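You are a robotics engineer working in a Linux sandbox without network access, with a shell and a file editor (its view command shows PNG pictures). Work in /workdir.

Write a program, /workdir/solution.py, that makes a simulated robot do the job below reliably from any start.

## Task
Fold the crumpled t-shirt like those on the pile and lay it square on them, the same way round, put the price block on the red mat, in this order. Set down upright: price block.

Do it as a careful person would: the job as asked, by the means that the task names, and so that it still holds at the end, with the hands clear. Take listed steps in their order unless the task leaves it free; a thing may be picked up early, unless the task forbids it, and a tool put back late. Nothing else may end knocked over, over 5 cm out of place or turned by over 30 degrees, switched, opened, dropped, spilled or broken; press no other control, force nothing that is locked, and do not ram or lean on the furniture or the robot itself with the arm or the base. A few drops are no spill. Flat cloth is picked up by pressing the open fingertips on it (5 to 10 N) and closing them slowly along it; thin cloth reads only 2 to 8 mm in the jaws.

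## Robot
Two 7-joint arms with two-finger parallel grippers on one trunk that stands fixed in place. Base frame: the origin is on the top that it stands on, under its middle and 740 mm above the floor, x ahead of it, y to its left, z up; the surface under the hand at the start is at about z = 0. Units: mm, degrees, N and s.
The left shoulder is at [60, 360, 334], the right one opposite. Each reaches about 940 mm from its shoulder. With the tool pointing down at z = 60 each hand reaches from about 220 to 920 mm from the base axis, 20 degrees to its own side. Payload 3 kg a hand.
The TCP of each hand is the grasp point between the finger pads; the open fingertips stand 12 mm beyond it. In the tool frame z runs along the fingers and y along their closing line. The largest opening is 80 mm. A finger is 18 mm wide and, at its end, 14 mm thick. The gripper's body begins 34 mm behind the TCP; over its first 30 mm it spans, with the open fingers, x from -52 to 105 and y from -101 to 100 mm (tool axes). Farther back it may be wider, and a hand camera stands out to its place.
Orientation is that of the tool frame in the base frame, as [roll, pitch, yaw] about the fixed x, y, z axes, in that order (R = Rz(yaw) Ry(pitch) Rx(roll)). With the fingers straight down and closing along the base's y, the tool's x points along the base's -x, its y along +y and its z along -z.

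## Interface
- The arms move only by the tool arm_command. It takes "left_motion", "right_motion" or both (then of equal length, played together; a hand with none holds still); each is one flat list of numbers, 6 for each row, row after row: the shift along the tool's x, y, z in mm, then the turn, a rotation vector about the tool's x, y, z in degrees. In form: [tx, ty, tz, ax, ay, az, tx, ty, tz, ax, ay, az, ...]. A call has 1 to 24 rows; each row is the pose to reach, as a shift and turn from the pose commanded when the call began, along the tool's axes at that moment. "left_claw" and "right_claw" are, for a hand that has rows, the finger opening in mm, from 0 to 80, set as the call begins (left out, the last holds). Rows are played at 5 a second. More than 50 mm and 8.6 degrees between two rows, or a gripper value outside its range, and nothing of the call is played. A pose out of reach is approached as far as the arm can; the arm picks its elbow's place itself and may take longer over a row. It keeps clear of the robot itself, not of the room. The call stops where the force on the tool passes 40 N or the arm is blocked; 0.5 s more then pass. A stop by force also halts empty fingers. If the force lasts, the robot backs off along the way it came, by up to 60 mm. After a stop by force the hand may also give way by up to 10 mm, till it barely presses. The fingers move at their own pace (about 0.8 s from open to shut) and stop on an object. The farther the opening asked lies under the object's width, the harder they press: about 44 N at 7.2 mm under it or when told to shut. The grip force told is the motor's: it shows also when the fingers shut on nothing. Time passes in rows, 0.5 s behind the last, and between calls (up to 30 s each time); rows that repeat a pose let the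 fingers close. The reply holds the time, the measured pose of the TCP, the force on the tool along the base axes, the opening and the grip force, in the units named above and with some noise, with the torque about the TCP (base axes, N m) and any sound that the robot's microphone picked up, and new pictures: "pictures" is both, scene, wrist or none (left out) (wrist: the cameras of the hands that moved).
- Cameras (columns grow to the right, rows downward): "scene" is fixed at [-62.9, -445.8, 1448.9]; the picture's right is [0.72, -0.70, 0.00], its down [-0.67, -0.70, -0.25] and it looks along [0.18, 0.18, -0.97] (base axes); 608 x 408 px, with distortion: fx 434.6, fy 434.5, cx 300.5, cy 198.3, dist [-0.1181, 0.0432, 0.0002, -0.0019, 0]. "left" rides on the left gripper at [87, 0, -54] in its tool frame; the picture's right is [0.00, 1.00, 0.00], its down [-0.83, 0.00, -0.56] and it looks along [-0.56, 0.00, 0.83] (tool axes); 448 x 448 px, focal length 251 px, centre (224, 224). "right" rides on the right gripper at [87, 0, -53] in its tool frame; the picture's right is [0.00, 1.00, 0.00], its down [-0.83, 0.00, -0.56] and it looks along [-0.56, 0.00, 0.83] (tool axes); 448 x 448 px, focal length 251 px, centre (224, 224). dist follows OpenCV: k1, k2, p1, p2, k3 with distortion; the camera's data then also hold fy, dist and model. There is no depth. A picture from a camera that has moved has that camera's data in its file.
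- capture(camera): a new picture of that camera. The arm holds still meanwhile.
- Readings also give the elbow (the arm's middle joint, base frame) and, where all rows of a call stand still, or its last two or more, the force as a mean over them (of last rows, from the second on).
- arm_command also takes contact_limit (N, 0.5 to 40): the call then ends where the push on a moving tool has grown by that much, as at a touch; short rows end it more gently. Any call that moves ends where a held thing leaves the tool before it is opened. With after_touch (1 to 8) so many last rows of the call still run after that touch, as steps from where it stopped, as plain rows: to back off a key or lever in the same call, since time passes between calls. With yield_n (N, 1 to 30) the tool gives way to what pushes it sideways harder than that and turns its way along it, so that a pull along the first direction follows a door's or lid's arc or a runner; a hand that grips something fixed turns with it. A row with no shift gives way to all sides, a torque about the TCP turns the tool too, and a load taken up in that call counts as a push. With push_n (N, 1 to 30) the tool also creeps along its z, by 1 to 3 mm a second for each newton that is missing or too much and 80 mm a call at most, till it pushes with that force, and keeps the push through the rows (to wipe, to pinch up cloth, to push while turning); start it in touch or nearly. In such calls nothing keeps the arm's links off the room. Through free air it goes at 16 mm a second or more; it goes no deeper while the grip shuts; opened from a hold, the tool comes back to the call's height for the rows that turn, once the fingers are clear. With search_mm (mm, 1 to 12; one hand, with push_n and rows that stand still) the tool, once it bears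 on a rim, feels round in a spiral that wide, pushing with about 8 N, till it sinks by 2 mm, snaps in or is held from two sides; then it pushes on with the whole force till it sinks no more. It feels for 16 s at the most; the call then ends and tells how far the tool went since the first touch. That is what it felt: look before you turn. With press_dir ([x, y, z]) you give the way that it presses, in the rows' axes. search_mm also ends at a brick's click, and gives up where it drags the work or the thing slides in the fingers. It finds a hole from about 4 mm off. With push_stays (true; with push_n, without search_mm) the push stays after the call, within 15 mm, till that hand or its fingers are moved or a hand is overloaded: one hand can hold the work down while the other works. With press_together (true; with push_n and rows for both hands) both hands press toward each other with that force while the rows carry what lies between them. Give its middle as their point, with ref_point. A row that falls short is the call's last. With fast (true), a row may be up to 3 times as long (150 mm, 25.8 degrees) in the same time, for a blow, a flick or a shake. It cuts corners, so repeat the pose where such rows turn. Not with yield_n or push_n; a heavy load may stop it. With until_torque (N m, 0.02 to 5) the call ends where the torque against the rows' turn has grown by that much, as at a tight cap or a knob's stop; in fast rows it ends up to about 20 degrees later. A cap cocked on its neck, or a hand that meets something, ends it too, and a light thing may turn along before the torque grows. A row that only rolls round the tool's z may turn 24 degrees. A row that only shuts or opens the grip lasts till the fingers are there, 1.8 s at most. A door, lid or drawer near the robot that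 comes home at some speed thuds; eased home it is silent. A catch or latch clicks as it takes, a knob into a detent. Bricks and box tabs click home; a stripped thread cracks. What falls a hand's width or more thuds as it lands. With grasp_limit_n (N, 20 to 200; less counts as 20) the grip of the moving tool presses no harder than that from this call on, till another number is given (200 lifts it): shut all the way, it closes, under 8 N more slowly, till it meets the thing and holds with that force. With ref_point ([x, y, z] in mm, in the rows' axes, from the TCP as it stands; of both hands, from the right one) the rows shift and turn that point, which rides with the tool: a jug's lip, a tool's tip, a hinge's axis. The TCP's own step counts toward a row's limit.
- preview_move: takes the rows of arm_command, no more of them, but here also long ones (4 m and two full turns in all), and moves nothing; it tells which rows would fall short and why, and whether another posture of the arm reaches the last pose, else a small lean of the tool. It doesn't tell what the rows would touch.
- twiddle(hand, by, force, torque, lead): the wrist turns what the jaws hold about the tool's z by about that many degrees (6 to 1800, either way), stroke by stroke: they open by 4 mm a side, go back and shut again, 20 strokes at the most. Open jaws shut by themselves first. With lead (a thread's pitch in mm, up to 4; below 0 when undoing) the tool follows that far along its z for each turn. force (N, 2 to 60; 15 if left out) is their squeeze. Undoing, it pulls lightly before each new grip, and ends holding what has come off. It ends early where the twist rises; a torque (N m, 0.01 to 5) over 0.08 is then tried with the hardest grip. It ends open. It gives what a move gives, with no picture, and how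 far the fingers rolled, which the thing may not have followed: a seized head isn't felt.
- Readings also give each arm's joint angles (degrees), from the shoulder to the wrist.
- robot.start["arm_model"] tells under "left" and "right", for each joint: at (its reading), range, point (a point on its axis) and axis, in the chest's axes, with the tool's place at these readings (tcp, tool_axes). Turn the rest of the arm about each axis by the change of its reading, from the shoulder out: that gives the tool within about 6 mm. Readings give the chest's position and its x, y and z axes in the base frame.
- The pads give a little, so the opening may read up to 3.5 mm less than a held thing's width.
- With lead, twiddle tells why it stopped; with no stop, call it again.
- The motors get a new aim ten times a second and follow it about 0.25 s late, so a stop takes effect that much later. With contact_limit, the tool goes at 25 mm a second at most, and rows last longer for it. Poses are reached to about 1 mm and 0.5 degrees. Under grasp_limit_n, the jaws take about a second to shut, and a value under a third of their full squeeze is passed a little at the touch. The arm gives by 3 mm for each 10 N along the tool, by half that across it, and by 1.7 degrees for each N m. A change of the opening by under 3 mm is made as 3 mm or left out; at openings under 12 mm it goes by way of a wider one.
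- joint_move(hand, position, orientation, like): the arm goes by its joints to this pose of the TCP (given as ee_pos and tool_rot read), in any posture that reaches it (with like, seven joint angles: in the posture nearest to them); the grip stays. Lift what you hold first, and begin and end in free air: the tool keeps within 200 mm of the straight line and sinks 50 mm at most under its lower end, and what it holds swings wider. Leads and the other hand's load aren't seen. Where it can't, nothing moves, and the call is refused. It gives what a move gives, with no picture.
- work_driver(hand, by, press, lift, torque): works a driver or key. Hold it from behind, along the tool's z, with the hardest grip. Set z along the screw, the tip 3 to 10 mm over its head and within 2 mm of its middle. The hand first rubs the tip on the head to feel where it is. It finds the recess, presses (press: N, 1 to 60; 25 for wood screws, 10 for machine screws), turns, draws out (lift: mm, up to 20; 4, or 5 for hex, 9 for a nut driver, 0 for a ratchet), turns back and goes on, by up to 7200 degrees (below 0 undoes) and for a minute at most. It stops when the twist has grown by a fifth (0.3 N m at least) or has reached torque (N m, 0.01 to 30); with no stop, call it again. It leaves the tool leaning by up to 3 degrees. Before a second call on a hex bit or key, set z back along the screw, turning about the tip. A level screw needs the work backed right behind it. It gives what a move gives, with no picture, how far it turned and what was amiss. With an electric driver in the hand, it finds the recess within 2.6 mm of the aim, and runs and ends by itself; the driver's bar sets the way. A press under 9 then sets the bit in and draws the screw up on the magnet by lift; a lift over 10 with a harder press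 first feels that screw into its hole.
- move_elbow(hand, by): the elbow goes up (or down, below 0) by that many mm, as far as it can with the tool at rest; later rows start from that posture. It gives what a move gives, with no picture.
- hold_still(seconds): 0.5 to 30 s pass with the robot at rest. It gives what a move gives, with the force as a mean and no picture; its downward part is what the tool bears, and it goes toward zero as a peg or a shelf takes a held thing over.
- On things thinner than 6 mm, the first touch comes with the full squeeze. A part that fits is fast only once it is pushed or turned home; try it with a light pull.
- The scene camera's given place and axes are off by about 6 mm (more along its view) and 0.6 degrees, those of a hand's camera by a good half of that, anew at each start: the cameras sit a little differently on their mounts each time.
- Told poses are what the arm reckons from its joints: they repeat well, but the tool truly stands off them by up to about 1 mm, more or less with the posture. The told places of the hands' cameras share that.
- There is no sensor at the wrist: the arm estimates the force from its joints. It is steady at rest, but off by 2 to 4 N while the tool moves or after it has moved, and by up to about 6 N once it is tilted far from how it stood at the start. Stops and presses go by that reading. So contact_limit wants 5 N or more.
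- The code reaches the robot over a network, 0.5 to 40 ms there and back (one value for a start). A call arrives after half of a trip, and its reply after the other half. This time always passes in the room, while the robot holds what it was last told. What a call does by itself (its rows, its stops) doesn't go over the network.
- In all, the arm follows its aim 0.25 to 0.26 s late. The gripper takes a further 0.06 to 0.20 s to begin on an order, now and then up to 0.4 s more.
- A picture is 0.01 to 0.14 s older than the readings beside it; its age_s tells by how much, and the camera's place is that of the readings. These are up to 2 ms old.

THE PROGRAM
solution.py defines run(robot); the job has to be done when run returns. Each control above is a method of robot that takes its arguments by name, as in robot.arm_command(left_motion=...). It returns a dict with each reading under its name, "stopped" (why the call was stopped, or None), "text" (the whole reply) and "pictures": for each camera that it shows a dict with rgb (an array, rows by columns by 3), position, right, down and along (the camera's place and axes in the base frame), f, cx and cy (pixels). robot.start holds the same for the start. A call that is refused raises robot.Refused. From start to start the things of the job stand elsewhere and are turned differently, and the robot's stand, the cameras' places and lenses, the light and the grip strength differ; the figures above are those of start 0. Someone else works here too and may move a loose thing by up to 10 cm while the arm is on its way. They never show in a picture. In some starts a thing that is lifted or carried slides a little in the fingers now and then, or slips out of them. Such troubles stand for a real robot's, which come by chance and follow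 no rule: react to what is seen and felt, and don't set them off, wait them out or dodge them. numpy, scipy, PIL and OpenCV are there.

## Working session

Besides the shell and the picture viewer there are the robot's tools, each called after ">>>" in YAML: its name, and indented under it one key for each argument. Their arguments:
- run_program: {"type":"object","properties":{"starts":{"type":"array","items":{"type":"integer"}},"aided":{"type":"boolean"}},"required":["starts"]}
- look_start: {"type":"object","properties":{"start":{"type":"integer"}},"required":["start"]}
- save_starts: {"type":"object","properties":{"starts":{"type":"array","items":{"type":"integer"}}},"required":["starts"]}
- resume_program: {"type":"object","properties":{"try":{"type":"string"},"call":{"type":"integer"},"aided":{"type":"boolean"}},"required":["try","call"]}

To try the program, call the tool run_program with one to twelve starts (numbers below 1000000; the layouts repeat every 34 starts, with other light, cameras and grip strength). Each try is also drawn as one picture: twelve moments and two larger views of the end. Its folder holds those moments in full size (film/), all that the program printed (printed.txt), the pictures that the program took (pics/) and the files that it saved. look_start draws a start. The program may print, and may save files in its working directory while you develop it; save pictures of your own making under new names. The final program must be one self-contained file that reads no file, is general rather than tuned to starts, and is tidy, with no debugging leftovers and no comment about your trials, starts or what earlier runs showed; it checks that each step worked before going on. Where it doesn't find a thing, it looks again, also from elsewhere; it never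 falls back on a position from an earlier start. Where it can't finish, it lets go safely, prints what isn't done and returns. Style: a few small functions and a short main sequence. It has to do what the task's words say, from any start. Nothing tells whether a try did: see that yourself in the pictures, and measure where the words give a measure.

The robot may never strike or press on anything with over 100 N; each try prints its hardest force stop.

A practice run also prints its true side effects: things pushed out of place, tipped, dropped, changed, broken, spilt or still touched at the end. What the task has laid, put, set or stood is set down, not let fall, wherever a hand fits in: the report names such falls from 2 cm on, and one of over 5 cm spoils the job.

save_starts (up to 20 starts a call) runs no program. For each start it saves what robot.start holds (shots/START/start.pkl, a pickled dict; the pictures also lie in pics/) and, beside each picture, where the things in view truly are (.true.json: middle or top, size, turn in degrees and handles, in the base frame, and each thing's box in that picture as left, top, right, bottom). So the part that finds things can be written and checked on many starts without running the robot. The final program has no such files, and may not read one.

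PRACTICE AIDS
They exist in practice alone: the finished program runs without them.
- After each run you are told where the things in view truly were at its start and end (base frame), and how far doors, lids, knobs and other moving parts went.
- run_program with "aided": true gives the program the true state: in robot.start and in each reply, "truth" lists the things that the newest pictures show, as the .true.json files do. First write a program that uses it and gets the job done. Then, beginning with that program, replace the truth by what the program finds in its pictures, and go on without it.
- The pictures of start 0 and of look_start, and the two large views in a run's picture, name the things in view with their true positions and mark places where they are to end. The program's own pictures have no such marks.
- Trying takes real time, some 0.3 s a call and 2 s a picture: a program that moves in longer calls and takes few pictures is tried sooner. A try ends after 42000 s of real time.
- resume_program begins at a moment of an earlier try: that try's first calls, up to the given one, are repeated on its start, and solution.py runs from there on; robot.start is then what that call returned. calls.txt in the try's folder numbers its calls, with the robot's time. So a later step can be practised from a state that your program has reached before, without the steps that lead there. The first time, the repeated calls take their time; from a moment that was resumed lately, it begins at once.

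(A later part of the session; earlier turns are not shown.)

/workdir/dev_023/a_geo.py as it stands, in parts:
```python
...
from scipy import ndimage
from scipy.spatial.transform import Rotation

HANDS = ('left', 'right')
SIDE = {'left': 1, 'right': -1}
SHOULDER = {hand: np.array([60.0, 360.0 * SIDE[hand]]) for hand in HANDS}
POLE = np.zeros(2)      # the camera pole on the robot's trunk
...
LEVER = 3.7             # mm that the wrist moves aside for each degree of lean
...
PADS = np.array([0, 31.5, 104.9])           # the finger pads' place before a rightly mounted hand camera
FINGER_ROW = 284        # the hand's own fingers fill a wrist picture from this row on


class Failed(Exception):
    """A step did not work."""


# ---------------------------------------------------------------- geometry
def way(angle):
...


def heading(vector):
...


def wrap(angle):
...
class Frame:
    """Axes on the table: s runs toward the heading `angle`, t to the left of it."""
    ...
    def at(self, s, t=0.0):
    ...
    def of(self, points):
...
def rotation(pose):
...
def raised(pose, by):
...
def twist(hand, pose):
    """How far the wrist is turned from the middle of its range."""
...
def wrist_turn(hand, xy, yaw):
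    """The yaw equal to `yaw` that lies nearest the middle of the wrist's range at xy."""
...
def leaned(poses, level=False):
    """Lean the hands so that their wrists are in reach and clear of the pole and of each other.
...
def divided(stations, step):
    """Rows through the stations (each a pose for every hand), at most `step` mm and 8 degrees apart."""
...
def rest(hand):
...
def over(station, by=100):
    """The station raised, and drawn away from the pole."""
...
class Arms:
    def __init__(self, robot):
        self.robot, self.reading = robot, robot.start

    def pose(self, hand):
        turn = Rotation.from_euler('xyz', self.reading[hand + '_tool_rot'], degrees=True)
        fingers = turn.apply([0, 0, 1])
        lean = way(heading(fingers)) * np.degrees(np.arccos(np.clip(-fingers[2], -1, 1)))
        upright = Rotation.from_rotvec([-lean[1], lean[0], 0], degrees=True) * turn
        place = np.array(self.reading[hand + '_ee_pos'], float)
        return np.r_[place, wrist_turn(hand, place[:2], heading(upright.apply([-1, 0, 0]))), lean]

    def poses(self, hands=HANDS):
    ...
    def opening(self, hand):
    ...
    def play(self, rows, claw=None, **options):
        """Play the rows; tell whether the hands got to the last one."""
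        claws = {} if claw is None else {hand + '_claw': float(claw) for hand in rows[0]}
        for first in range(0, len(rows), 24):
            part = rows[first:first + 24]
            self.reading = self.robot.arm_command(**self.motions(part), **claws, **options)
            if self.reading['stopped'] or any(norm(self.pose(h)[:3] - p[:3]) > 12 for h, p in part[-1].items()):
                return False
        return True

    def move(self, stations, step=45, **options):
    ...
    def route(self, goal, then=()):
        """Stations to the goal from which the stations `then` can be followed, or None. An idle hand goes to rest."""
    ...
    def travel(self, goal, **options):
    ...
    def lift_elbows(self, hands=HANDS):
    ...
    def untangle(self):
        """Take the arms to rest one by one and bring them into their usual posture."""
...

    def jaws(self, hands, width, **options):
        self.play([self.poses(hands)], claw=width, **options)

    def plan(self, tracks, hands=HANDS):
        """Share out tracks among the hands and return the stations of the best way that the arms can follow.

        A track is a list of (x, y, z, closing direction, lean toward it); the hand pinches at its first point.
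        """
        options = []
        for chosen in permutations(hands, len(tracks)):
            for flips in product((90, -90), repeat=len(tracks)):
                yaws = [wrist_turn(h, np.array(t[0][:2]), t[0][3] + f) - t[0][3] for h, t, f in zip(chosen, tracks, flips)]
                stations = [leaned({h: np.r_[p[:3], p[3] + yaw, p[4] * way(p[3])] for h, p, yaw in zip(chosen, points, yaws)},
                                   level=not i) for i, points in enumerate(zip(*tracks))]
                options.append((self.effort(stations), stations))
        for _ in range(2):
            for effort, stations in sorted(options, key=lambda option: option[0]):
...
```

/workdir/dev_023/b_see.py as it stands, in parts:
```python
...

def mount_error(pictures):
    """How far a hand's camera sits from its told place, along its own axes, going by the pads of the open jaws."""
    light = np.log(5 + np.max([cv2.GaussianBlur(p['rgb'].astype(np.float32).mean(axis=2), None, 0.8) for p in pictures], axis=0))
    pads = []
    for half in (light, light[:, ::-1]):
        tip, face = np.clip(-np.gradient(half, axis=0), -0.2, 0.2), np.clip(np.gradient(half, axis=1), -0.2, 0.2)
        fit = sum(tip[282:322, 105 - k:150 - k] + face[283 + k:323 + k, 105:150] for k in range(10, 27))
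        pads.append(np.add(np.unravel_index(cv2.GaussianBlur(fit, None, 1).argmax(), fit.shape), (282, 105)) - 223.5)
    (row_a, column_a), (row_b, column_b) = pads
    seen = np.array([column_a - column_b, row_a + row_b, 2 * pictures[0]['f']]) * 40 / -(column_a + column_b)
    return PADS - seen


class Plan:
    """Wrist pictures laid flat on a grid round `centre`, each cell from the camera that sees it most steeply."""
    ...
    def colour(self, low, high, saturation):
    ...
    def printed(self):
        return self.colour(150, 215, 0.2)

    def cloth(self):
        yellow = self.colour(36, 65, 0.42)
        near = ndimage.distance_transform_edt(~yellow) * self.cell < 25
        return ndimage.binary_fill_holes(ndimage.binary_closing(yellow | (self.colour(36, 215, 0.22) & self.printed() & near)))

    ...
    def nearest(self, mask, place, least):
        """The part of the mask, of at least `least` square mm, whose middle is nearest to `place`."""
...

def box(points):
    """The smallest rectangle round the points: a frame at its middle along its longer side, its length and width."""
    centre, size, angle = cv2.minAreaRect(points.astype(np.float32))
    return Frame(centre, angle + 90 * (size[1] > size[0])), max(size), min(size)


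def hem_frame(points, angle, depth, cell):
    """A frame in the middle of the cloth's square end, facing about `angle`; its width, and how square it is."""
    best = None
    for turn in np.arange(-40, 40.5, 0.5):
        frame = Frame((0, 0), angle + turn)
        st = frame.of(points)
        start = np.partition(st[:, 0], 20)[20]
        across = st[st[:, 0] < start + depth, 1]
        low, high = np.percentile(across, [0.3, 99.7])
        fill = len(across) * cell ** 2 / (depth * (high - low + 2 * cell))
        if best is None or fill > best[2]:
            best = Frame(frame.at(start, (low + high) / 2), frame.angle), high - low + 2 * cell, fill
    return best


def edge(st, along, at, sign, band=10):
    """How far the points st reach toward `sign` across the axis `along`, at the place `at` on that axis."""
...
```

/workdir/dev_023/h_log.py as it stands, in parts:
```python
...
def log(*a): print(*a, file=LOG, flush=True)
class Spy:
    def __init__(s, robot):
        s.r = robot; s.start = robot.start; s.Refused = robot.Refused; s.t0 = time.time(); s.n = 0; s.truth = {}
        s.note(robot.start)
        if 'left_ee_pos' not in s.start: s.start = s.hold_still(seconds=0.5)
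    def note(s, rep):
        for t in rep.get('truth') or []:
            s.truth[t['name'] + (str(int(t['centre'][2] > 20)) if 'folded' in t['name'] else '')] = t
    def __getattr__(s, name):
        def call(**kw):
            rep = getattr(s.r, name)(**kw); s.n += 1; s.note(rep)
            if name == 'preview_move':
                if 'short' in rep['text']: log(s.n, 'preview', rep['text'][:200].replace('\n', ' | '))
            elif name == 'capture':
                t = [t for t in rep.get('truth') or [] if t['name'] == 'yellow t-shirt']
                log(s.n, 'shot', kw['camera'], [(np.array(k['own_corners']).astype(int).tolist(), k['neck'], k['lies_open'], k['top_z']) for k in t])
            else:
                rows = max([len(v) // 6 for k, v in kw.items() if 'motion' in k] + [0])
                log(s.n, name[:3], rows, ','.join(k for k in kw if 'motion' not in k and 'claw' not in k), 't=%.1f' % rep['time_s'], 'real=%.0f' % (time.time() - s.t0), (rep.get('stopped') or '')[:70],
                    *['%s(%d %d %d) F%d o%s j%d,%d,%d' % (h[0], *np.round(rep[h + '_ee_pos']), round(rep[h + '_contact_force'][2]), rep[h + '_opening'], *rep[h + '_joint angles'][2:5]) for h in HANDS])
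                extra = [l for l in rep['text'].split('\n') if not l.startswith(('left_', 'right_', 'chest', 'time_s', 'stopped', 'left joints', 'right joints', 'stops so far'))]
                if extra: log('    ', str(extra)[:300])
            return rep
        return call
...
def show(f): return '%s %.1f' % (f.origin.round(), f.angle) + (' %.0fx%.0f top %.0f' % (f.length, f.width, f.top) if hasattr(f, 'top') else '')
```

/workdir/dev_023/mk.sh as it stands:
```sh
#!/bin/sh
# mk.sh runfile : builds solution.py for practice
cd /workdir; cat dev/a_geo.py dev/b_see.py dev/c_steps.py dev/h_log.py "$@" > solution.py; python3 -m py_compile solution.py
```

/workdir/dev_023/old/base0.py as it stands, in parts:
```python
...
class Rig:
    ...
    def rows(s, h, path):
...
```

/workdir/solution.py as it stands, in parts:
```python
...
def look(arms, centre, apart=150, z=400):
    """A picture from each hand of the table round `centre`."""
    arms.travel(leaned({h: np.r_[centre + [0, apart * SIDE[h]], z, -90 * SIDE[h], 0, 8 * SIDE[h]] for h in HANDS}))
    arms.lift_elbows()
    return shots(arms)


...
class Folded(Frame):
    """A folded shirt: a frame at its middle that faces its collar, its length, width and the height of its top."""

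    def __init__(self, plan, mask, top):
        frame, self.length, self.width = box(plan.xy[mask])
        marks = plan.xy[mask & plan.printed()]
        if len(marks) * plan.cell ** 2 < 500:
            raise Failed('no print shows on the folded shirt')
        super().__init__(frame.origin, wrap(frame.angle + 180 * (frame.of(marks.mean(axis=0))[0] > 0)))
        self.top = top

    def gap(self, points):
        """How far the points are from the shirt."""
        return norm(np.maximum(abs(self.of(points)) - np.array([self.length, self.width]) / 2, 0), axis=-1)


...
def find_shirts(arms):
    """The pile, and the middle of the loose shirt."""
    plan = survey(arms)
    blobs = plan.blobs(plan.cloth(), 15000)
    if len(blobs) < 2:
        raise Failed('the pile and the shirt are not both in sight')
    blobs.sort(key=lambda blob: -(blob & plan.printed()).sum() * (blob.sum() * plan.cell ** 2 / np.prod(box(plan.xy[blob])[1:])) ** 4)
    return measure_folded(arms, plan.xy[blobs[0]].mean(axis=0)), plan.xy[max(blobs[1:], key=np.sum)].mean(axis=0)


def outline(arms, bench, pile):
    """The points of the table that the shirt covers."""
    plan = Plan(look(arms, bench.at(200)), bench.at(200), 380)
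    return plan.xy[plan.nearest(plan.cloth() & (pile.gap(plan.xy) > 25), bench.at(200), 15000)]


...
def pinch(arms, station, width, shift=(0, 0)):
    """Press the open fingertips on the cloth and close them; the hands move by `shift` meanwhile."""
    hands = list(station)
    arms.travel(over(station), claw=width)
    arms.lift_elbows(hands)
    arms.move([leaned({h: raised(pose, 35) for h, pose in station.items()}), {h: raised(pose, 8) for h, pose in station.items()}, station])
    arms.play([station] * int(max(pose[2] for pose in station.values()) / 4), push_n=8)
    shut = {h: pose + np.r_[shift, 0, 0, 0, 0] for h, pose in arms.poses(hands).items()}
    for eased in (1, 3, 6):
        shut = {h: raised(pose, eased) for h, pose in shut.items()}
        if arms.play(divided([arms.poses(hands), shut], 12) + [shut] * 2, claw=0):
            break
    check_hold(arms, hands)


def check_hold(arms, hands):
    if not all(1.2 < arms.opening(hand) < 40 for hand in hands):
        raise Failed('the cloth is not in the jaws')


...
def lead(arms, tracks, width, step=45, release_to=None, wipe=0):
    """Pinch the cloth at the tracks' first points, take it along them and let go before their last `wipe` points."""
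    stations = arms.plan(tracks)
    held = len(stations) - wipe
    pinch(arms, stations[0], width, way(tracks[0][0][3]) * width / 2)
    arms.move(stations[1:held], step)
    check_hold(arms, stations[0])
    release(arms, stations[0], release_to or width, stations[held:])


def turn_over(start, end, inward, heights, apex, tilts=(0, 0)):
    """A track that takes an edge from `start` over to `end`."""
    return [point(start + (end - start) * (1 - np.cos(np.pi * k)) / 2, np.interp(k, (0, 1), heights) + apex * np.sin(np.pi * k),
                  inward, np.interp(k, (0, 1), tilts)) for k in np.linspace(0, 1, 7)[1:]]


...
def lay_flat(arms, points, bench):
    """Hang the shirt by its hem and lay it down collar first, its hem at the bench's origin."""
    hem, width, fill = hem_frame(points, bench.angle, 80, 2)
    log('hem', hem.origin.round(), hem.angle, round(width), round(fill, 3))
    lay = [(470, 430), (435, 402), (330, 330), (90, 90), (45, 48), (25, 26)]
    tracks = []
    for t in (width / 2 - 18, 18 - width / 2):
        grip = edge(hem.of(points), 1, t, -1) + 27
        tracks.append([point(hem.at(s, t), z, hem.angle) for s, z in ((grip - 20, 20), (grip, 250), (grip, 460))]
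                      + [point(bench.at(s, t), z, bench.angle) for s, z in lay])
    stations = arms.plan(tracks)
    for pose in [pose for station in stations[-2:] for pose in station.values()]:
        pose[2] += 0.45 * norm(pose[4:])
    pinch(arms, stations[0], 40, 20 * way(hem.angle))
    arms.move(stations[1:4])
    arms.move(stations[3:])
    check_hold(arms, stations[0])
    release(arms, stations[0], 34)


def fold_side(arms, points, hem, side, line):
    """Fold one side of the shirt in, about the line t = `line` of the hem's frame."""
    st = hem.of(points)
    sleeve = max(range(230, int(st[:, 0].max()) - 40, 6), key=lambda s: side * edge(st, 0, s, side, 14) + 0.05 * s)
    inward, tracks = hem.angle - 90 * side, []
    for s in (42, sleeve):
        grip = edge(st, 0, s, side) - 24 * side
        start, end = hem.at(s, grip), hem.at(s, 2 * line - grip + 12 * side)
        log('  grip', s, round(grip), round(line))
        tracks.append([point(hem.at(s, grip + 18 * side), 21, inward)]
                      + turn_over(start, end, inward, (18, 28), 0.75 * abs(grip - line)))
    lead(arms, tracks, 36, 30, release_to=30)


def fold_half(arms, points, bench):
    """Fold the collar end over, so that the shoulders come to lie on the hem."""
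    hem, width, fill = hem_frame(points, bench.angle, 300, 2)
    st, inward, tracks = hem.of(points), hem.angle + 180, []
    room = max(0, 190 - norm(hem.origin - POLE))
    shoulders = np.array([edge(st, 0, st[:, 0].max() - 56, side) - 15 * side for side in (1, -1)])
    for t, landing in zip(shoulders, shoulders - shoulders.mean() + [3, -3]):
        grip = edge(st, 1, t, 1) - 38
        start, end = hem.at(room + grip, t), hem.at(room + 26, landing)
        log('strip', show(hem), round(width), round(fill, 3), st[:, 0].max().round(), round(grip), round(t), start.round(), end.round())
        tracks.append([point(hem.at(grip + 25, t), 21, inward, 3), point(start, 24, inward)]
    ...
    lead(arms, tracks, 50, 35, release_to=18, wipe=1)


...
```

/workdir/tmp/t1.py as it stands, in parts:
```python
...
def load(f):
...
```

View /workdir/tmp/v.jpg

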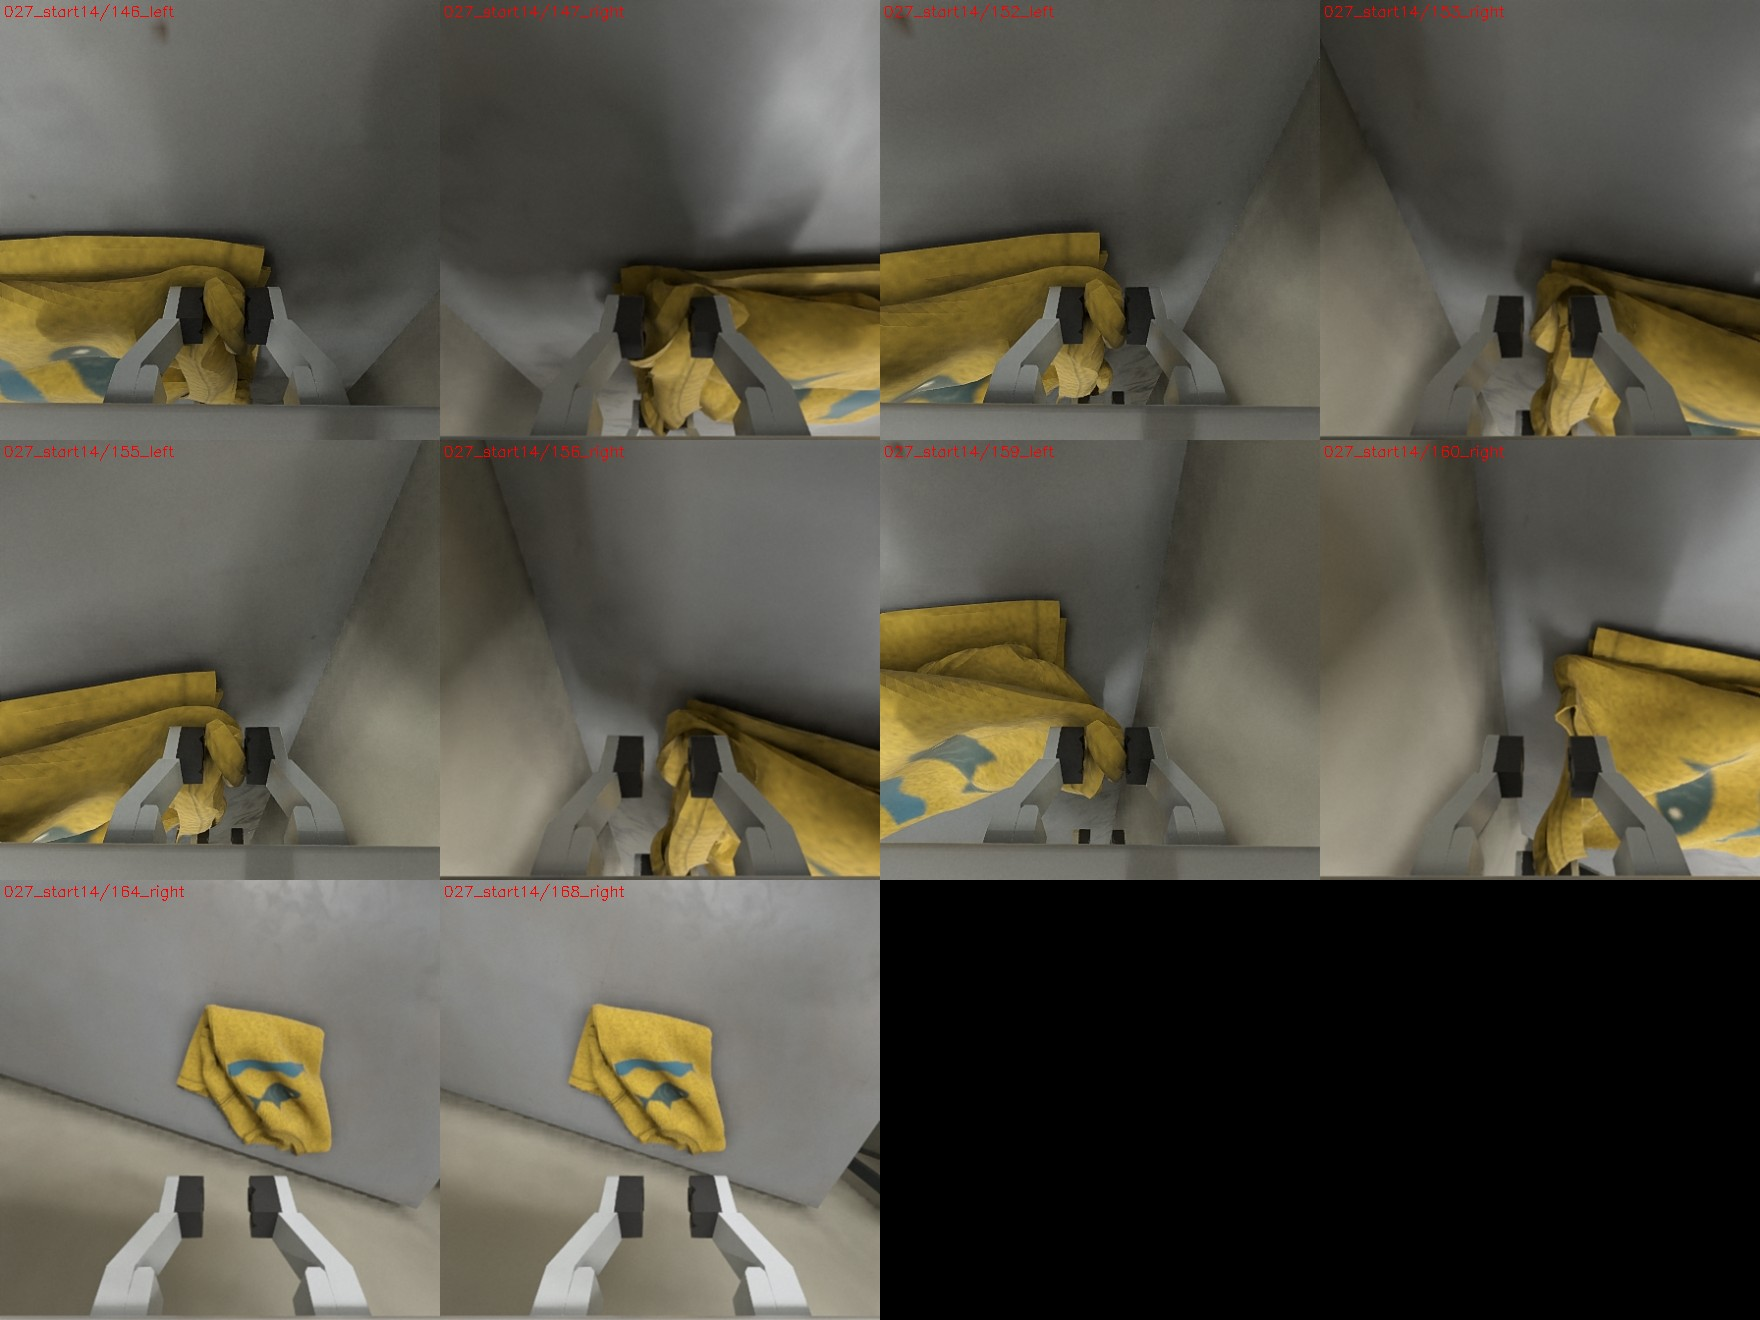

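```bash
cd /workdir; python3 - <<'E'
s=open('dev/a_geo.py').read()
s=s.replace('''from scipy.spatial.transform import Rotation
''','''from scipy.spatial.transform import Rotation
''')
s=s.replace('''FINGER_ROW = 284        # the hand's own fingers fill a wrist picture from this row on
''','''FINGER_ROW = 284        # the hand's own fingers fill a wrist picture from this row on
# The feet of the arms and of the pole, as circles.
FEET = [((60, 360), 85), ((60, -360), 85), ((-30, 360), 90), ((-30, -360), 90), ((0, 0), 50)]
# Colours, as lowest hue, highest hue and least saturation.
YELLOW, PRINT, WOOD, RED = (36, 65, 0.42), (150, 215, 0.2), (14, 35, 0.22), (345, 372, 0.4)
BLOCK, MAT = (60, 30, 34), (110, 75, 3)     # length, width and height
''')
s=s.replace('''        self.robot, self.reading = robot, robot.start

''','''        self.robot, self.reading = robot, robot.start
        self.mounts = {hand: mount_error(robot.start['pictures'][hand]) for hand in HANDS}

    def shots(self, hands=HANDS):
        """A picture from each of the hands, with its camera's place put right."""
        pictures = [self.robot.capture(camera=hand)['pictures'][hand] for hand in hands]
        return [{**p, 'position': p['position'] + self.mounts[hand] @ np.array([p['right'], p['down'], p['along']])}
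                for hand, p in zip(hands, pictures)]

''')
s=s.replace('''        claws = {} if claw is None else {hand + '_claw': float(claw) for hand in rows[0]}
''','''        claws = {} if claw is None else {
            hand + '_claw': float(min(width, 80)) for hand, width in zip(rows[0], np.broadcast_to(claw, len(rows[0])))}
''')
s=s.replace('''    def jaws(self, hands, width, **options):
        self.play([self.poses(hands)], claw=width, **options)

''','''    def jaws(self, hands, width, **options):
        self.play([self.poses(hands)], claw=width, **options)

    def let_go(self):
        """Lower what a hand still holds until it touches, open the jaws and lift the hands."""
        holding = [hand for hand in HANDS if self.opening(hand) > 1.2 and self.reading[hand + '_gripper_force'] > 10]
        for z, options in ((140, {}), (20, {'contact_limit': 8})) if holding else ():
            now = self.poses(holding)
            low = leaned({hand: np.r_[pose[:2], min(pose[2], z), pose[3:]] for hand, pose in now.items()})
            self.play(divided([now, low], 30), **options)
        self.jaws(HANDS, 80)
        now = {hand: pose for hand, pose in self.poses().items() if pose[2] < 200}
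        if now:
            self.play(divided([now, over(now)], 35))

''')
open('dev/a_geo.py','w').write(s)

s=open('dev/b_see.py').read()
s=s.replace("def mount_error(pictures):","def mount_error(picture):")
s=s.replace("np.max([cv2.GaussianBlur(p['rgb'].astype(np.float32).mean(axis=2), None, 0.8) for p in pictures], axis=0)","cv2.GaussianBlur(picture['rgb'].astype(np.float32).mean(axis=2), None, 0.8)")
s=s.replace("2 * pictures[0]['f']","2 * picture['f']").replace("    return PADS - seen\n","    return (PADS - seen) * (norm(PADS - seen) < 12)\n")
s=s.replace("self.colour(150, 215, 0.2)","self.colour(*PRINT)").replace("self.colour(36, 65, 0.42)","self.colour(*YELLOW)")
s=s.replace("(self.colour(36, 215, 0.22) & self.printed() & near)","(self.printed() & near)")
s=s.replace('''def hem_frame(points, angle, depth, cell):''','''def hem_frame(points, angle, depth, cell=2.0):''')
s=s.replace('''

def box(points):''','''
    def lobes(self, mask):
        """The parts that stick out of the mask's rounded bulk."""
        core = ndimage.distance_transform_edt(mask) * self.cell >= 50
        beyond = ndimage.distance_transform_edt(~core) * self.cell - 50
        return [(part, self.xy[part & (beyond > beyond[part].max() / 2)].mean(axis=0))
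                for part in self.blobs(mask & (beyond > 4), 300)]


def front_edge(pictures):
    """How far ahead the table ends: where the colour changes most along a line across it."""
    plan = Plan(pictures, (530, 0), (210, 200), z=0)
    steps = norm(np.median(np.diff(np.log(cv2.GaussianBlur(plan.rgb, None, 1) + 0.02), axis=0), axis=1), axis=1)
    log('front', [(plan.xy[i, 0, 0] + 1, round(float(steps[i]), 3)) for i in np.argsort(-steps) if steps[i] == steps[max(0, i - 6):i + 7].max()][:3])
    return plan.xy[steps.argmax(), 0, 0] + 1


def box(points):''')
open('dev/b_see.py','w').write(s)
E
cat > dev/c_steps.py <<'E'


# ---------------------------------------------------------------- looking round

def nearer(place):
    return 'left' if place[1] > 0 else 'right'


def look(arms, centre, apart=150, z=400):
    """A picture from each hand of the table round `centre`."""
    arms.travel(leaned({h: np.r_[centre + [0, apart * SIDE[h]], z, -90 * SIDE[h], 0, 8 * SIDE[h]] for h in HANDS}))
    arms.lift_elbows()
    return arms.shots()


def overhead(arms, centre, z=290, hand=None, sides=(-40, 40)):
    """Pictures from side by side, straight above `centre`, by the nearer hand."""
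    hand = hand or nearer(centre)
    out = heading(way(heading(centre - SHOULDER[hand])) + way(heading(centre - POLE)))
    pictures = []
    for side in sides:
        xy = Frame(centre, out).at(34, side)
        arms.travel(leaned({hand: np.r_[xy, z, wrist_turn(hand, xy, out), -16 * way(out)]}))
        pictures += arms.shots([hand])
    return pictures


def survey(arms, attempt=0):
    """A coarse plan of all the table. Each further attempt sees it from other places."""
    ahead = (0, 70, -70)[attempt % 3]
    arms.travel({hand: rest(hand) + [ahead, 0, 0, 0, 0, 0] for hand in HANDS})
    return Plan(arms.shots() + look(arms, np.array([330 + ahead, 0]), 230, 450), (300, 0), (400, 920), cell=4, z=20)


class Folded(Frame):
    """A folded shirt: a frame at its middle that faces its collar, its length, width and the height of its top."""

    def __init__(self, plan, mask, top):
        frame, *size = box(plan.xy[mask])
        marks = plan.xy[mask & plan.printed()]
        if len(marks) * plan.cell ** 2 < 500:
            raise Failed('no print shows on the folded shirt')
        quarter = round(wrap(heading(frame.origin - marks.mean(axis=0)) - frame.angle) / 90)
        super().__init__(frame.origin, wrap(frame.angle + 90 * quarter))
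        self.length, self.width = np.roll(size, quarter)
        self.top = top

    def gap(self, points):
        """How far the points are from the shirt."""
        return norm(np.maximum(abs(self.of(points)) - np.array([self.length, self.width]) / 2, 0), axis=-1)


def measure_folded(arms, centre, hand=None):
    """Measure the folded shirt near `centre`, from right above it."""
    for _ in range(3):
        pictures = overhead(arms, centre, 330, hand)
        plan = Plan(pictures, centre, 230, z=40)
        top = np.median(plan.heights(110)[plan.nearest(plan.cloth(), centre, 15000)])
        plan = Plan(pictures, centre, 230, z=top - 8)
        shirt = Folded(plan, plan.nearest(plan.cloth(), centre, 15000), top)
        if norm(shirt.origin - centre) < 45:
            break
        centre = shirt.origin
    log('folded', show(shirt))
    return shirt


class Site:
    """The pile, the middle of the heap, the table's front edge and the bench, which is the place to fold at."""

    def __init__(self, arms):
        for attempt in range(3):
            plan = survey(arms, attempt)
            blobs = plan.blobs(plan.cloth(), 15000)
            if len(blobs) > 1:
                break
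        else:
            raise Failed('the pile and the shirt are not both in sight')
        blobs.sort(key=lambda blob: -(blob & plan.printed()).sum() * (blob.sum() / np.prod(box(plan.xy[blob])[1:])) ** 4)
        self.front = front_edge(plan.pictures[2:])
        self.heap = plan.xy[max(blobs[1:], key=np.sum)].mean(axis=0)
        self.pile = measure_folded(arms, plan.xy[blobs[0]].mean(axis=0))
        self.things = [plan.xy[blob].mean(axis=0) for blob in self.sighted(plan, WOOD, BLOCK) + self.sighted(plan, RED, MAT)]
        self.bench = min(BENCHES, key=lambda bench: (abs(bench.of(self.pile.origin)[1]) < 280 or bench.origin[0] > self.front,
                                                     abs(wrap(bench.angle - self.pile.angle)) < 90))
        log('site', self.front, self.heap.round(), show(self.bench), np.round(self.things).tolist(), {h: m.round(1).tolist() for h, m in arms.mounts.items()})

    def sighted(self, plan, colour, size):
        """The patches on the table that may be a thing of this colour and size, those nearest to the pile first."""
        gap, area = self.pile.gap(plan.xy), size[0] * size[1]
        blobs = plan.blobs(plan.colour(*colour) & (gap > 12) & (plan.xy[..., 0] < self.front + 10), area / 4)
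        return sorted((blob for blob in blobs if blob.sum() * plan.cell ** 2 < 4 * area), key=lambda blob: gap[blob].mean())


def outline(arms, site):
    """The points of the table that the shirt covers."""
    middle = site.bench.at(200)
    plan = Plan(look(arms, middle), middle, 380)
    return plan.xy[plan.nearest(plan.cloth() & (site.pile.gap(plan.xy) > 25), middle, 15000)]


# ---------------------------------------------------------------- handling cloth

def point(xy, z, closing, tilt=0):
    return np.r_[xy, z, closing, tilt]


def pinch(arms, station, width, shift=(0, 0)):
    """Press the open fingertips on the cloth and close them; the hands move by `shift` meanwhile."""
    hands = list(station)
    arms.travel(over(station), claw=width)
    arms.lift_elbows(hands)
    arms.move([leaned({h: raised(pose, 35) for h, pose in station.items()}), {h: raised(pose, 8) for h, pose in station.items()}, station])
    arms.play([station] * int(max(pose[2] for pose in station.values()) / 4), push_n=8)
    shut = {h: pose + np.r_[shift, 0, 0, 0, 0] for h, pose in arms.poses(hands).items()}
    for eased in (0, 3, 3):
        shut = {h: raised(pose, eased) for h, pose in shut.items()}
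        if arms.play(divided([arms.poses(hands), shut], 12) + [shut] * 2, claw=0):
            break
    check_hold(arms, hands)


def check_hold(arms, hands):
    if not all(1.2 < arms.opening(hand) < 40 for hand in hands):
        raise Failed('the cloth is not in the jaws')


def release(arms, hands, slack, wipe=()):
    """Loosen the jaws by `slack`, draw them along the stations `wipe` so that the cloth slides out, and take them away."""
    way_out = [arms.poses(hands), *wipe]
    clear = {hand: raised(pose, 25) for hand, pose in way_out[-1].items()}
    arms.play(way_out[:1] * 3 + divided(way_out + [clear], 15), claw=[slack + 2 * arms.opening(hand) for hand in way_out[0]])
    arms.play([clear] * 2 + divided([clear, over(clear, 80)], 35), claw=80)


def lead(arms, tracks, width, step, slack, wipe=0):
    """Pinch the cloth at the tracks' first points, take it along them and let go before their last `wipe` points."""
    stations = arms.plan(tracks)
    held = len(stations) - wipe
    pinch(arms, stations[0], width, way(tracks[0][0][3]) * width / 2)
    arms.move(stations[1:held], step)
    check_hold(arms, stations[0])
    release(arms, stations[0], slack, stations[held:])


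def turn_over(start, end, inward, heights, apex):
    """A track that takes an edge from `start` over to `end`."""
    return [point(start + (end - start) * (1 - np.cos(np.pi * k)) / 2, np.interp(k, (0, 1), heights) + apex * np.sin(np.pi * k), inward)
            for k in np.linspace(0, 1, 7)[1:]]


def until(done, step, arms, site, points, *more):
    """Do a step on the shirt, look at it, and do the step again while its outline is not as it should be."""
    for _ in range(3):
        try:
            step(arms, site, points, *more)
        except Failed as failure:
            log('FAILED', step.__name__, failure)
            arms.let_go()
        points = outline(arms, site)
        if done(site, points, *more):
            return points
        log('NOT DONE', step.__name__)
    raise Failed('the step "%s" does not come out right' % step.__name__.replace('_', ' '))


# ---------------------------------------------------------------- spreading the shirt

# Places to fold at: each frame stands at the hem's middle and faces the collar.
BENCHES = [Frame((595, 0), 180), Frame((58, 0), 0), Frame((205, -290), 30), Frame((205, 290), -30)]


def heap_lobes(arms, place):
    """The heap's middle and the tips of what sticks out of it, the large and flat ones first."""
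    for _ in range(3):
        plan = Plan(overhead(arms, place), place, 230, z=10)
        heap = plan.nearest(plan.cloth(), place, 12000)
        place, last = plan.xy[heap].mean(axis=0), place
        if norm(place - last) < 45:
            break
    heights = plan.heights()
    lobes = sorted(plan.lobes(heap), key=lambda lobe: -lobe[0].sum() / (max(np.median(heights[lobe[0]]), 15) + 10))
    log('lobes', place.round(), [(tip.round().tolist(), int(part.sum() * 4), float(np.median(heights[part]))) for part, tip in lobes])
    if len(lobes) < 2:
        raise Failed('no cuffs show on the heap')
    return place, lobes


def bring_heap(arms, site):
    """Slide the heap to the bench, its collar toward the hem's place. Returns where the left and right cuff then are."""
    heap, lobes = heap_lobes(arms, site.heap)
    collar, *cuffs = [tip for _, tip in sorted(lobes[:3], key=lambda lobe: -lobe[0].sum())]
    if len(cuffs) < 2:
        raise Failed('the cuffs do not both show')
    now = Frame(np.mean(cuffs, axis=0), heading(cuffs[0] - cuffs[1]) - 90)
    now = Frame(now.origin, now.angle + 180 * (now.of(collar)[0] > 0))
    goal = Frame(site.bench.at(250), now.angle + wrap(site.bench.angle - now.angle))
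    stations = arms.plan([[point(heap, 30, now.angle), point(heap, 36, now.angle), point(goal.at(*now.of(heap)), 36, goal.angle)]])
    arms.travel(over(stations[0]), claw=80)
    arms.move(stations[:1], 30)
    arms.jaws(stations[0], 0)
    check_hold(arms, stations[0])
    arms.move(stations[1:])
    release(arms, stations[0], 80)
    site.heap = goal.at(*now.of(heap))
    return [goal.at(0, side * norm(cuffs[0] - cuffs[1]) / 2) for side in (1, -1)]


def open_out(arms, site, points, cuffs):
    """Hang the shirt by its cuffs, pull it wide and lay it down hem first."""
    bench = site.bench
    if np.ptp(bench.of(points)[:, 1]) < 330:
        tips = [tip for _, tip in heap_lobes(arms, points.mean(axis=0))[1]]
        left, right = (min(tips, key=lambda tip: norm(tip - cuff)) for cuff in cuffs)
    else:
        left, right = (points[np.argsort(-side * bench.of(points)[:, 1])[:60]].mean(axis=0) for side in (1, -1))
    if norm(left - right) < 140:
        raise Failed('the cuffs do not both show')
    angle = bench.angle + wrap(heading(left - right) - 90 - bench.angle)
    hang = [(170, 420, 200), (125, 330, 235), (140, 305, 235), (180, 265, 235), (310, 110, 235), (315, 60, 200)]
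    stations = arms.plan([[point(cuff + 4 * side * way(angle + 90), z, angle) for z in (20, 150)]
                          + [point(bench.at(s, side * t), z, bench.angle) for s, z, t in hang] for cuff, side in ((left, 1), (right, -1))])
    hands = list(stations[0])
    pinch(arms, stations[0], 60)
    arms.move(stations[1:4])
    outward = {h: np.r_[side * way(bench.angle + 90), 0, 0, 0, 0] for h, side in zip(hands, (1, -1))}
    arms.play([{h: pose + outward[h] * by for h, pose in stations[3].items()} for by in range(10, 61, 10)], contact_limit=7)
    check_hold(arms, hands)
    slack = norm(np.subtract(*(arms.pose(hand)[:2] for hand in hands))) / 2 - 235 - 12
    arms.move([leaned({h: pose + outward[h] * slack for h, pose in station.items()}) for station in stations[3:]])
    release(arms, hands, 54)


def hem_shows(site, points, *_):
    hem, width, fill = hem_frame(points, site.bench.angle, 80)
    log('hem', show(hem), round(width), round(fill, 3))
    return width > 1.5 * site.pile.width and fill > 0.85


def lay_flat(arms, site, points):
    """Hang the shirt by its hem and lay it down collar first, its hem at the bench's origin."""
    bench = site.bench
    hem, width, _ = hem_frame(points, bench.angle, 80)
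    lay = [(470, 430), (435, 402), (330, 330), (90, 90), (45, 48), (25, 26)]
    tracks = []
    for t in (width / 2 - 18, 18 - width / 2):
        grip = edge(hem.of(points), 1, t, -1) + 27
        tracks.append([point(hem.at(s, t), z, hem.angle) for s, z in ((grip - 20, 20), (grip, 250), (grip, 460))]
                      + [point(bench.at(s, t), z, bench.angle) for s, z in lay])
    stations = arms.plan(tracks)
    for pose in [pose for station in stations[-2:] for pose in station.values()]:
        pose[2] += 0.45 * norm(pose[4:])
    pinch(arms, stations[0], 40, 20 * way(hem.angle))
    arms.move(stations[1:4])
    arms.move(stations[3:])
    check_hold(arms, stations[0])
    release(arms, stations[0], 30)


def lies_flat(site, points):
    hem, width, fill = hem_frame(points, site.bench.angle, 200)
    log('flat', show(hem), round(width), round(fill, 3), hem.of(points)[:, 0].max().round())
    return width > 1.6 * site.pile.width and fill > 0.95 and hem.of(points)[:, 0].max() > 1.8 * site.pile.length


def spread_shirt(arms, site):
    """Get from the heap to the shirt lying flat, face down, on the bench. Returns its outline."""
    cuffs = retried(arms, bring_heap, site)
    points = until(hem_shows, open_out, arms, site, np.array([site.heap]), cuffs)
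    return until(lies_flat, lay_flat, arms, site, points)


# ---------------------------------------------------------------- folding

def flap_grips(site, points, hem, side, line):
    """Where the hem and the sleeve on one side still reach out beyond the line t = `line`, as (s, t) of the edge."""
    st = hem.of(points[points[:, 0] < site.front])
    sleeve = max(range(230, int(st[:, 0].max()) - 40, 6), key=lambda s: side * edge(st, 0, s, side, 14) + 0.05 * s)
    return [(s, edge(st, 0, s, side)) for s in (42, sleeve) if side * (edge(st, 0, s, side) - line) > 32]


def fold_side(arms, site, points, hem, side, line):
    """Fold one side of the shirt in, about the line t = `line` of the hem's frame."""
    inward, tracks = hem.angle - 90 * side, []
    for s, t in flap_grips(site, points, hem, side, line):
        grip = t - 24 * side
        start, end = hem.at(s, grip), hem.at(s, 2 * line - grip + 12 * side)
        log('  grip', s, round(grip), round(line))
        tracks.append([point(hem.at(s, grip + 18 * side), 21, inward)]
                      + turn_over(start, end, inward, (18, 28), 0.75 * abs(grip - line)))
    lead(arms, tracks, 36, 30, slack=24)


def side_is_in(*args):
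    return not flap_grips(*args)


def fold_half(arms, site, points):
    """Fold the collar end over, so that the shoulders come to lie on the hem."""
    hem, width, fill = hem_frame(points, site.bench.angle, 300)
    st, inward, tracks = hem.of(points), hem.angle + 180, []
    room = max(0, 190 - norm(hem.origin - POLE))
    shoulders = np.array([edge(st, 0, st[:, 0].max() - 56, side) - 15 * side for side in (1, -1)])
    for t, landing in zip(shoulders, shoulders - shoulders.mean() + [3, -3]):
        top = edge(st, 1, t, 1)
        flap = max(38, hem.at(top, t)[0] + 26 - site.front)
        start, end = hem.at(room + top - flap, t), hem.at(room + flap - 10, landing)
        log('strip', show(hem), round(width), round(fill, 3), st[:, 0].max().round(), round(top), round(flap), round(t))
        tracks.append([point(hem.at(top - flap + 25, t), 21, inward, 3), point(start, 24, inward)]
                      + turn_over(start, end, inward, (24, 34), 135) + [point(end + (flap - 6) * way(inward), 42, inward, 22)])
    lead(arms, tracks, 50, 35, slack=12, wipe=1)


def is_halved(site, points):
    return box(points)[1] < 1.3 * site.pile.length


def fold_shirt(arms, site, points):
    """Fold both sides of the flat shirt in and then fold it in half. Returns the folded shirt."""
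    half = site.pile.width / 2 - 7
    for side in (1, -1):
        hem, width, _ = hem_frame(points, site.bench.angle, 200)
        points = until(side_is_in, fold_side, arms, site, points, hem, side, half if side > 0 else width / 2 - 7 - 2 * half)
    return until(is_halved, fold_half, arms, site, points).mean(axis=0)


# ---------------------------------------------------------------- stacking

def towed(packet, pile, normal, turn, passing):
    """The shirt's frames on a way to the pile, its edge `normal` leading, that comes in `turn` degrees off square."""
    approach = pile.angle + normal + turn
    corners = [packet.origin, *passing, pile.origin - 230 * way(approach), pile.origin]
    line = np.vstack([corners[0]] + [np.linspace(a, b, int(norm(b - a) / 10) + 2)[1:] for a, b in zip(corners, corners[1:])])
    line = ndimage.uniform_filter1d(np.pad(line, ((6, 6), (0, 0)), 'reflect', reflect_type='odd'), 13, axis=0)[6:-6]
    frames, skews = [Frame(packet.origin, packet.angle)], []
    for last, place in zip(line, line[1:]):
        angle, to_go = frames[-1].angle, len(line) - len(frames)
        skew = wrap(heading(place - last) - normal - angle)
        if to_go > 23:
            angle += np.clip(0.15 * skew, -5, 5)
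        else:
            angle += wrap(pile.angle - angle) * 2 / to_go * (24 - to_go) / (47 - to_go)
        frames.append(Frame(place, angle))
        skews.append(abs(skew))
    return frames, np.array(skews)


def tow_way(packet, site):
    """The best way to draw the folded shirt onto the pile: the leading edge, its frames, and the first that meets the pile."""
    pile, options = site.pile, []
    rim = np.array([p for p in product(np.linspace(-0.5, 0.5, 5), repeat=2) if max(map(abs, p)) == 0.5]) * [packet.length, packet.width]
    passings = [[]] + [[np.array([x, SHOULDER[nearer(pile.origin)][1]])] for x in (270, 310, 350)]
    for normal, turn, passing in product((90, -90), range(-90, 91, 10), passings):
        frames, skews = towed(packet, pile, normal, turn, passing)
        rims = np.array([frame.origin + rim @ frame.axes for frame in frames])
        free = min((norm(rims - centre, axis=2) - radius).min() for centre, radius in FEET + [(place, 35) for place in site.things])
        too_far = max(frame.origin[0] for frame in frames[5:]) - min(site.front - 90, 540)
        cost = 4 * max(0, 20 - free) + 2 * max(0, too_far) + 0.5 * abs(turn) + 0.5 * len(frames) + 0.001 * (skews ** 2).sum()
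        options.append((cost, normal, frames, np.flatnonzero(pile.gap(rims).min(axis=1) < 1)[0], (turn, passing, round(free), round(cost))))
    best = min(options, key=lambda option: option[0])
    log('tow', best[1], best[4], round(wrap(best[2][best[3]].angle - pile.angle)))
    return best[1:4]


def stack(arms, site, place):
    """Pinch one side of the folded shirt, slide it along the table and draw it up onto the pile."""
    pile = site.pile = measure_folded(arms, site.pile.origin)
    packet = measure_folded(arms, place, nearer(pile.origin))
    normal, frames, on_pile = tow_way(packet, site)
    out = way(normal)
    grip = (packet.width / 2 - 36) * out
    track = [point(packet.at(*grip + 30 * out), 22, packet.angle + normal + 180, 8)]
    for i in range(2, len(frames) - 2, 3):
        z = np.interp(i, [on_pile - 13, on_pile - 2, len(frames) - 12, len(frames)], [32, pile.top + 72, pile.top + 85, pile.top + 55])
        track.append(point(frames[i].at(*grip), z, frames[i].angle + normal + 180))
    inward = frames[-1].angle + normal + 180 + 0.1 * (frames[-1].angle - frames[on_pile].angle)
    track += [point(pile.at(*grip + by * out), pile.top + z, inward) for by, z in ((0, 50), (18, 27), (40, 30))]
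    lead(arms, [track], 60, 35, slack=18, wipe=1)


def check_stack(arms, site):
    pile, whole = site.pile, measure_folded(arms, site.pile.origin)
    if whole.top < pile.top + 10 or whole.length > pile.length + 35 or whole.width > pile.width + 35:
        raise Failed('the shirt does not lie square on the pile')


# ---------------------------------------------------------------- the block

def find(arms, site, colour, size, place=None):
    """A frame along the thing of this colour and size, seen from right above. It is first looked for at `place`."""
    for attempt in range(4):
        places = [place]
        if place is None or attempt:
            plan = survey(arms, attempt)
            places = [plan.xy[blob].mean(axis=0) for blob in site.sighted(plan, colour, size)[:2]]
        for place in places:
            for _ in range(3):
                plan = Plan(overhead(arms, place, 240, sides=[0]), place, 170, cell=1, z=size[2])
                found = [box(plan.xy[blob]) for blob in site.sighted(plan, colour, size)]
                log('  find', size, place.round(), [(show(f), round(a), round(b)) for f, a, b in found])
                if not found:
                    break
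                frame, length, width = min(found, key=lambda one: norm(np.subtract(one[1:], size[:2])))
                if norm(frame.origin - place) < 25 and abs(np.subtract((length, width), size[:2])).max() < 14:
                    return frame
                place = frame.origin
    raise Failed('the %s is not in sight' % ('block' if size == BLOCK else 'mat'))


def block_way(arms, site, block, mat):
    """The hand and its poses to take the block and to set it on the mat, leaning alike so that the block stays upright."""
    hand, options = nearer(mat.origin), []
    body = np.array([(s, t) for s in (-45, 45) for t in (-101, -50, 0, 50, 101)] + [(-105, -25), (-105, 25)])
    for quarter, lean, turn, shift in product(range(4), (0, 10, 18, 25, 32), range(0, 360, 15), (-12, 0, 12)):
        take, put = (np.r_[xy, z, wrist_turn(hand, xy, yaw), -lean * way(yaw)] for xy, z, yaw in (
            (block.origin, 22, block.angle + 90 * quarter), (mat.at(shift), 22 + MAT[2], mat.angle + turn)))
        poses = [np.r_[pose[:4], -lean * way(pose[3])] for pose in np.linspace(take, put, 7)]
        reach = min(norm(pose[:2] - LEVER * pose[4:] - SHOULDER[hand]) for pose in poses)
        free = min(site.pile.gap(pose[:2] - pose[4:] + body @ Frame((0, 0), pose[3]).axes).min() for pose in poses)
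        cost = (2 * max(0, 315 - reach) + 4 * max(0, 22 - free) + 0.5 * lean + 25 * (quarter % 2) + 0.4 * abs(shift)
                + 0.08 * abs(put[3] - take[3]) + 15 * abs(way(turn + 90 * quarter)[1]))
        if max(abs(twist(hand, pose)) for pose in poses) < 150:
            options.append((cost, poses, (quarter, lean, turn, shift, round(reach), round(free))))
    for cost, poses, why in sorted(options, key=lambda option: option[0])[:40]:
        stations = [{hand: pose} for pose in poses]
        if arms.route({hand: backed(poses[0], 80)}, stations + [over(stations[-1])]):
            log('block way', round(cost), why)
            return hand, poses
    arms.untangle()
    raise Failed('the arm cannot take the block to the mat')


def backed(pose, by):
    """The pose drawn back along the fingers."""
    return pose - np.r_[rotation(pose).apply([0, 0, by]), 0, 0, 0]


def move_block(arms, site):
    """Take the block, carry it just above the table, set it down on the mat and see that it stands there."""
    mat, block = find(arms, site, RED, MAT), find(arms, site, WOOD, BLOCK, site.things[0] if site.things else None)
    hand, poses = block_way(arms, site, block, mat)
    arms.travel({hand: backed(poses[0], 80)}, claw=80)
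    plan = Plan(arms.shots([hand]), block.origin, 70, cell=1, z=BLOCK[2] * 0.7)
    seen = plan.xy[plan.nearest(plan.colour(*WOOD), block.origin, 900)].mean(axis=0)
    log('hover', block.of(seen).round())
    if norm(seen - block.origin) > 16:
        raise Failed('the block has been moved')
    arms.move([{hand: poses[0]}], 20, contact_limit=10)
    arms.jaws([hand], 0, grasp_limit_n=30)
    if arms.opening(hand) < BLOCK[1] - 8:
        raise Failed('the block is not in the jaws')
    arms.move([{hand: raised(pose, 16)} for pose in poses], 25)
    arms.play(divided([arms.poses([hand]), {hand: raised(poses[-1], -1)}], 4), contact_limit=7)
    arms.jaws([hand], 80)
    arms.move([{hand: backed(poses[-1], 60)}, over({hand: poses[-1]}, 130)], 30)
    offset = mat.of(find(arms, site, WOOD, BLOCK, mat.origin).origin)
    log('on mat', offset.round())
    if abs(offset[0]) > 26 or abs(offset[1]) > 18:
        raise Failed('the block does not stand on the mat')


def retried(arms, step, *args):
    """Do a step; where it fails, let go and begin it anew."""
    for last in (False, False, False, True):
        try:
            return step(arms, *args)
        except Failed as failure:
            log('FAILED', step.__name__, failure)
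            if last:
                raise
            arms.let_go()
E
cat > dev/main.py <<'E'


def run(robot):
    robot = Spy(robot)
    arms = Arms(robot)
    to_do = ['fold the shirt', 'lay it square on the pile', 'put the price block on the red mat']
    try:
        site = Site(arms)
        place = fold_shirt(arms, site, spread_shirt(arms, site))
        del to_do[0]
        stack(arms, site, place)
        check_stack(arms, site)
        del to_do[0]
        retried(arms, move_block, site)
        print('Done.')
    except (Failed, robot.Refused) as failure:
        print('Stopped, because %s. Not done: %s.' % (failure, '; '.join(to_do)))
        arms.let_go()
    with suppress(Failed, robot.Refused):
        arms.travel({})
E
python3 - <<'E'
s=open('/workdir/dev/h_log.py').read()
s=s.replace("""        if 'left_ee_pos' not in s.start: s.start = s.hold_still(seconds=0.5)
""","""        if 'left_ee_pos' not in s.start: s.start = s.hold_still(seconds=0.5)
        if s.start['time_s'] > 1:
            s.start = dict(s.start, pictures={h: h for h in HANDS}); globals()['mount_error'] = lambda h: np.array(MOUNTS[h], float)
""")
s=s.replace("class Spy:","MOUNTS = {h: [0, 0, 0] for h in HANDS}\nclass Spy:")
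s=s.replace("""                log(s.n, 'shot', kw['camera'], [""","""                log(s.n, 'shot', kw['camera'], [""")
s=s.replace("if extra: log(","if extra and name != 'move_elbow': log(")
open('/workdir/dev/h_log.py','w').write(s)
E
dev/mk.sh dev/main.py; python3 -m pyflakes solution.py 2>/dev/null | head; cat > tmp/c1.py <<'E'
import pickle
exec(open('dev/a_geo.py').read()); exec(open('dev/b_see.py').read())
import glob
E=[]
for d in sorted(glob.glob('shots/*/start.pkl')):
    s=pickle.load(open(d,'rb')); E+= [mount_error(s['pictures'][h]) for h in HANDS]
E=np.array(E); print(len(E),E.mean(0).round(1),E.std(0).round(1),abs(E).max(0).round(1),(norm(E,axis=1)==0).sum(), type(s['pictures']['left']['position']))
E
python3 tmp/c1.py
```

```text
68 [-0.   0.   0.1] [2.  1.8 4. ] [5.4 4.9 9.4] 0 <class 'numpy.ndarray'>
```

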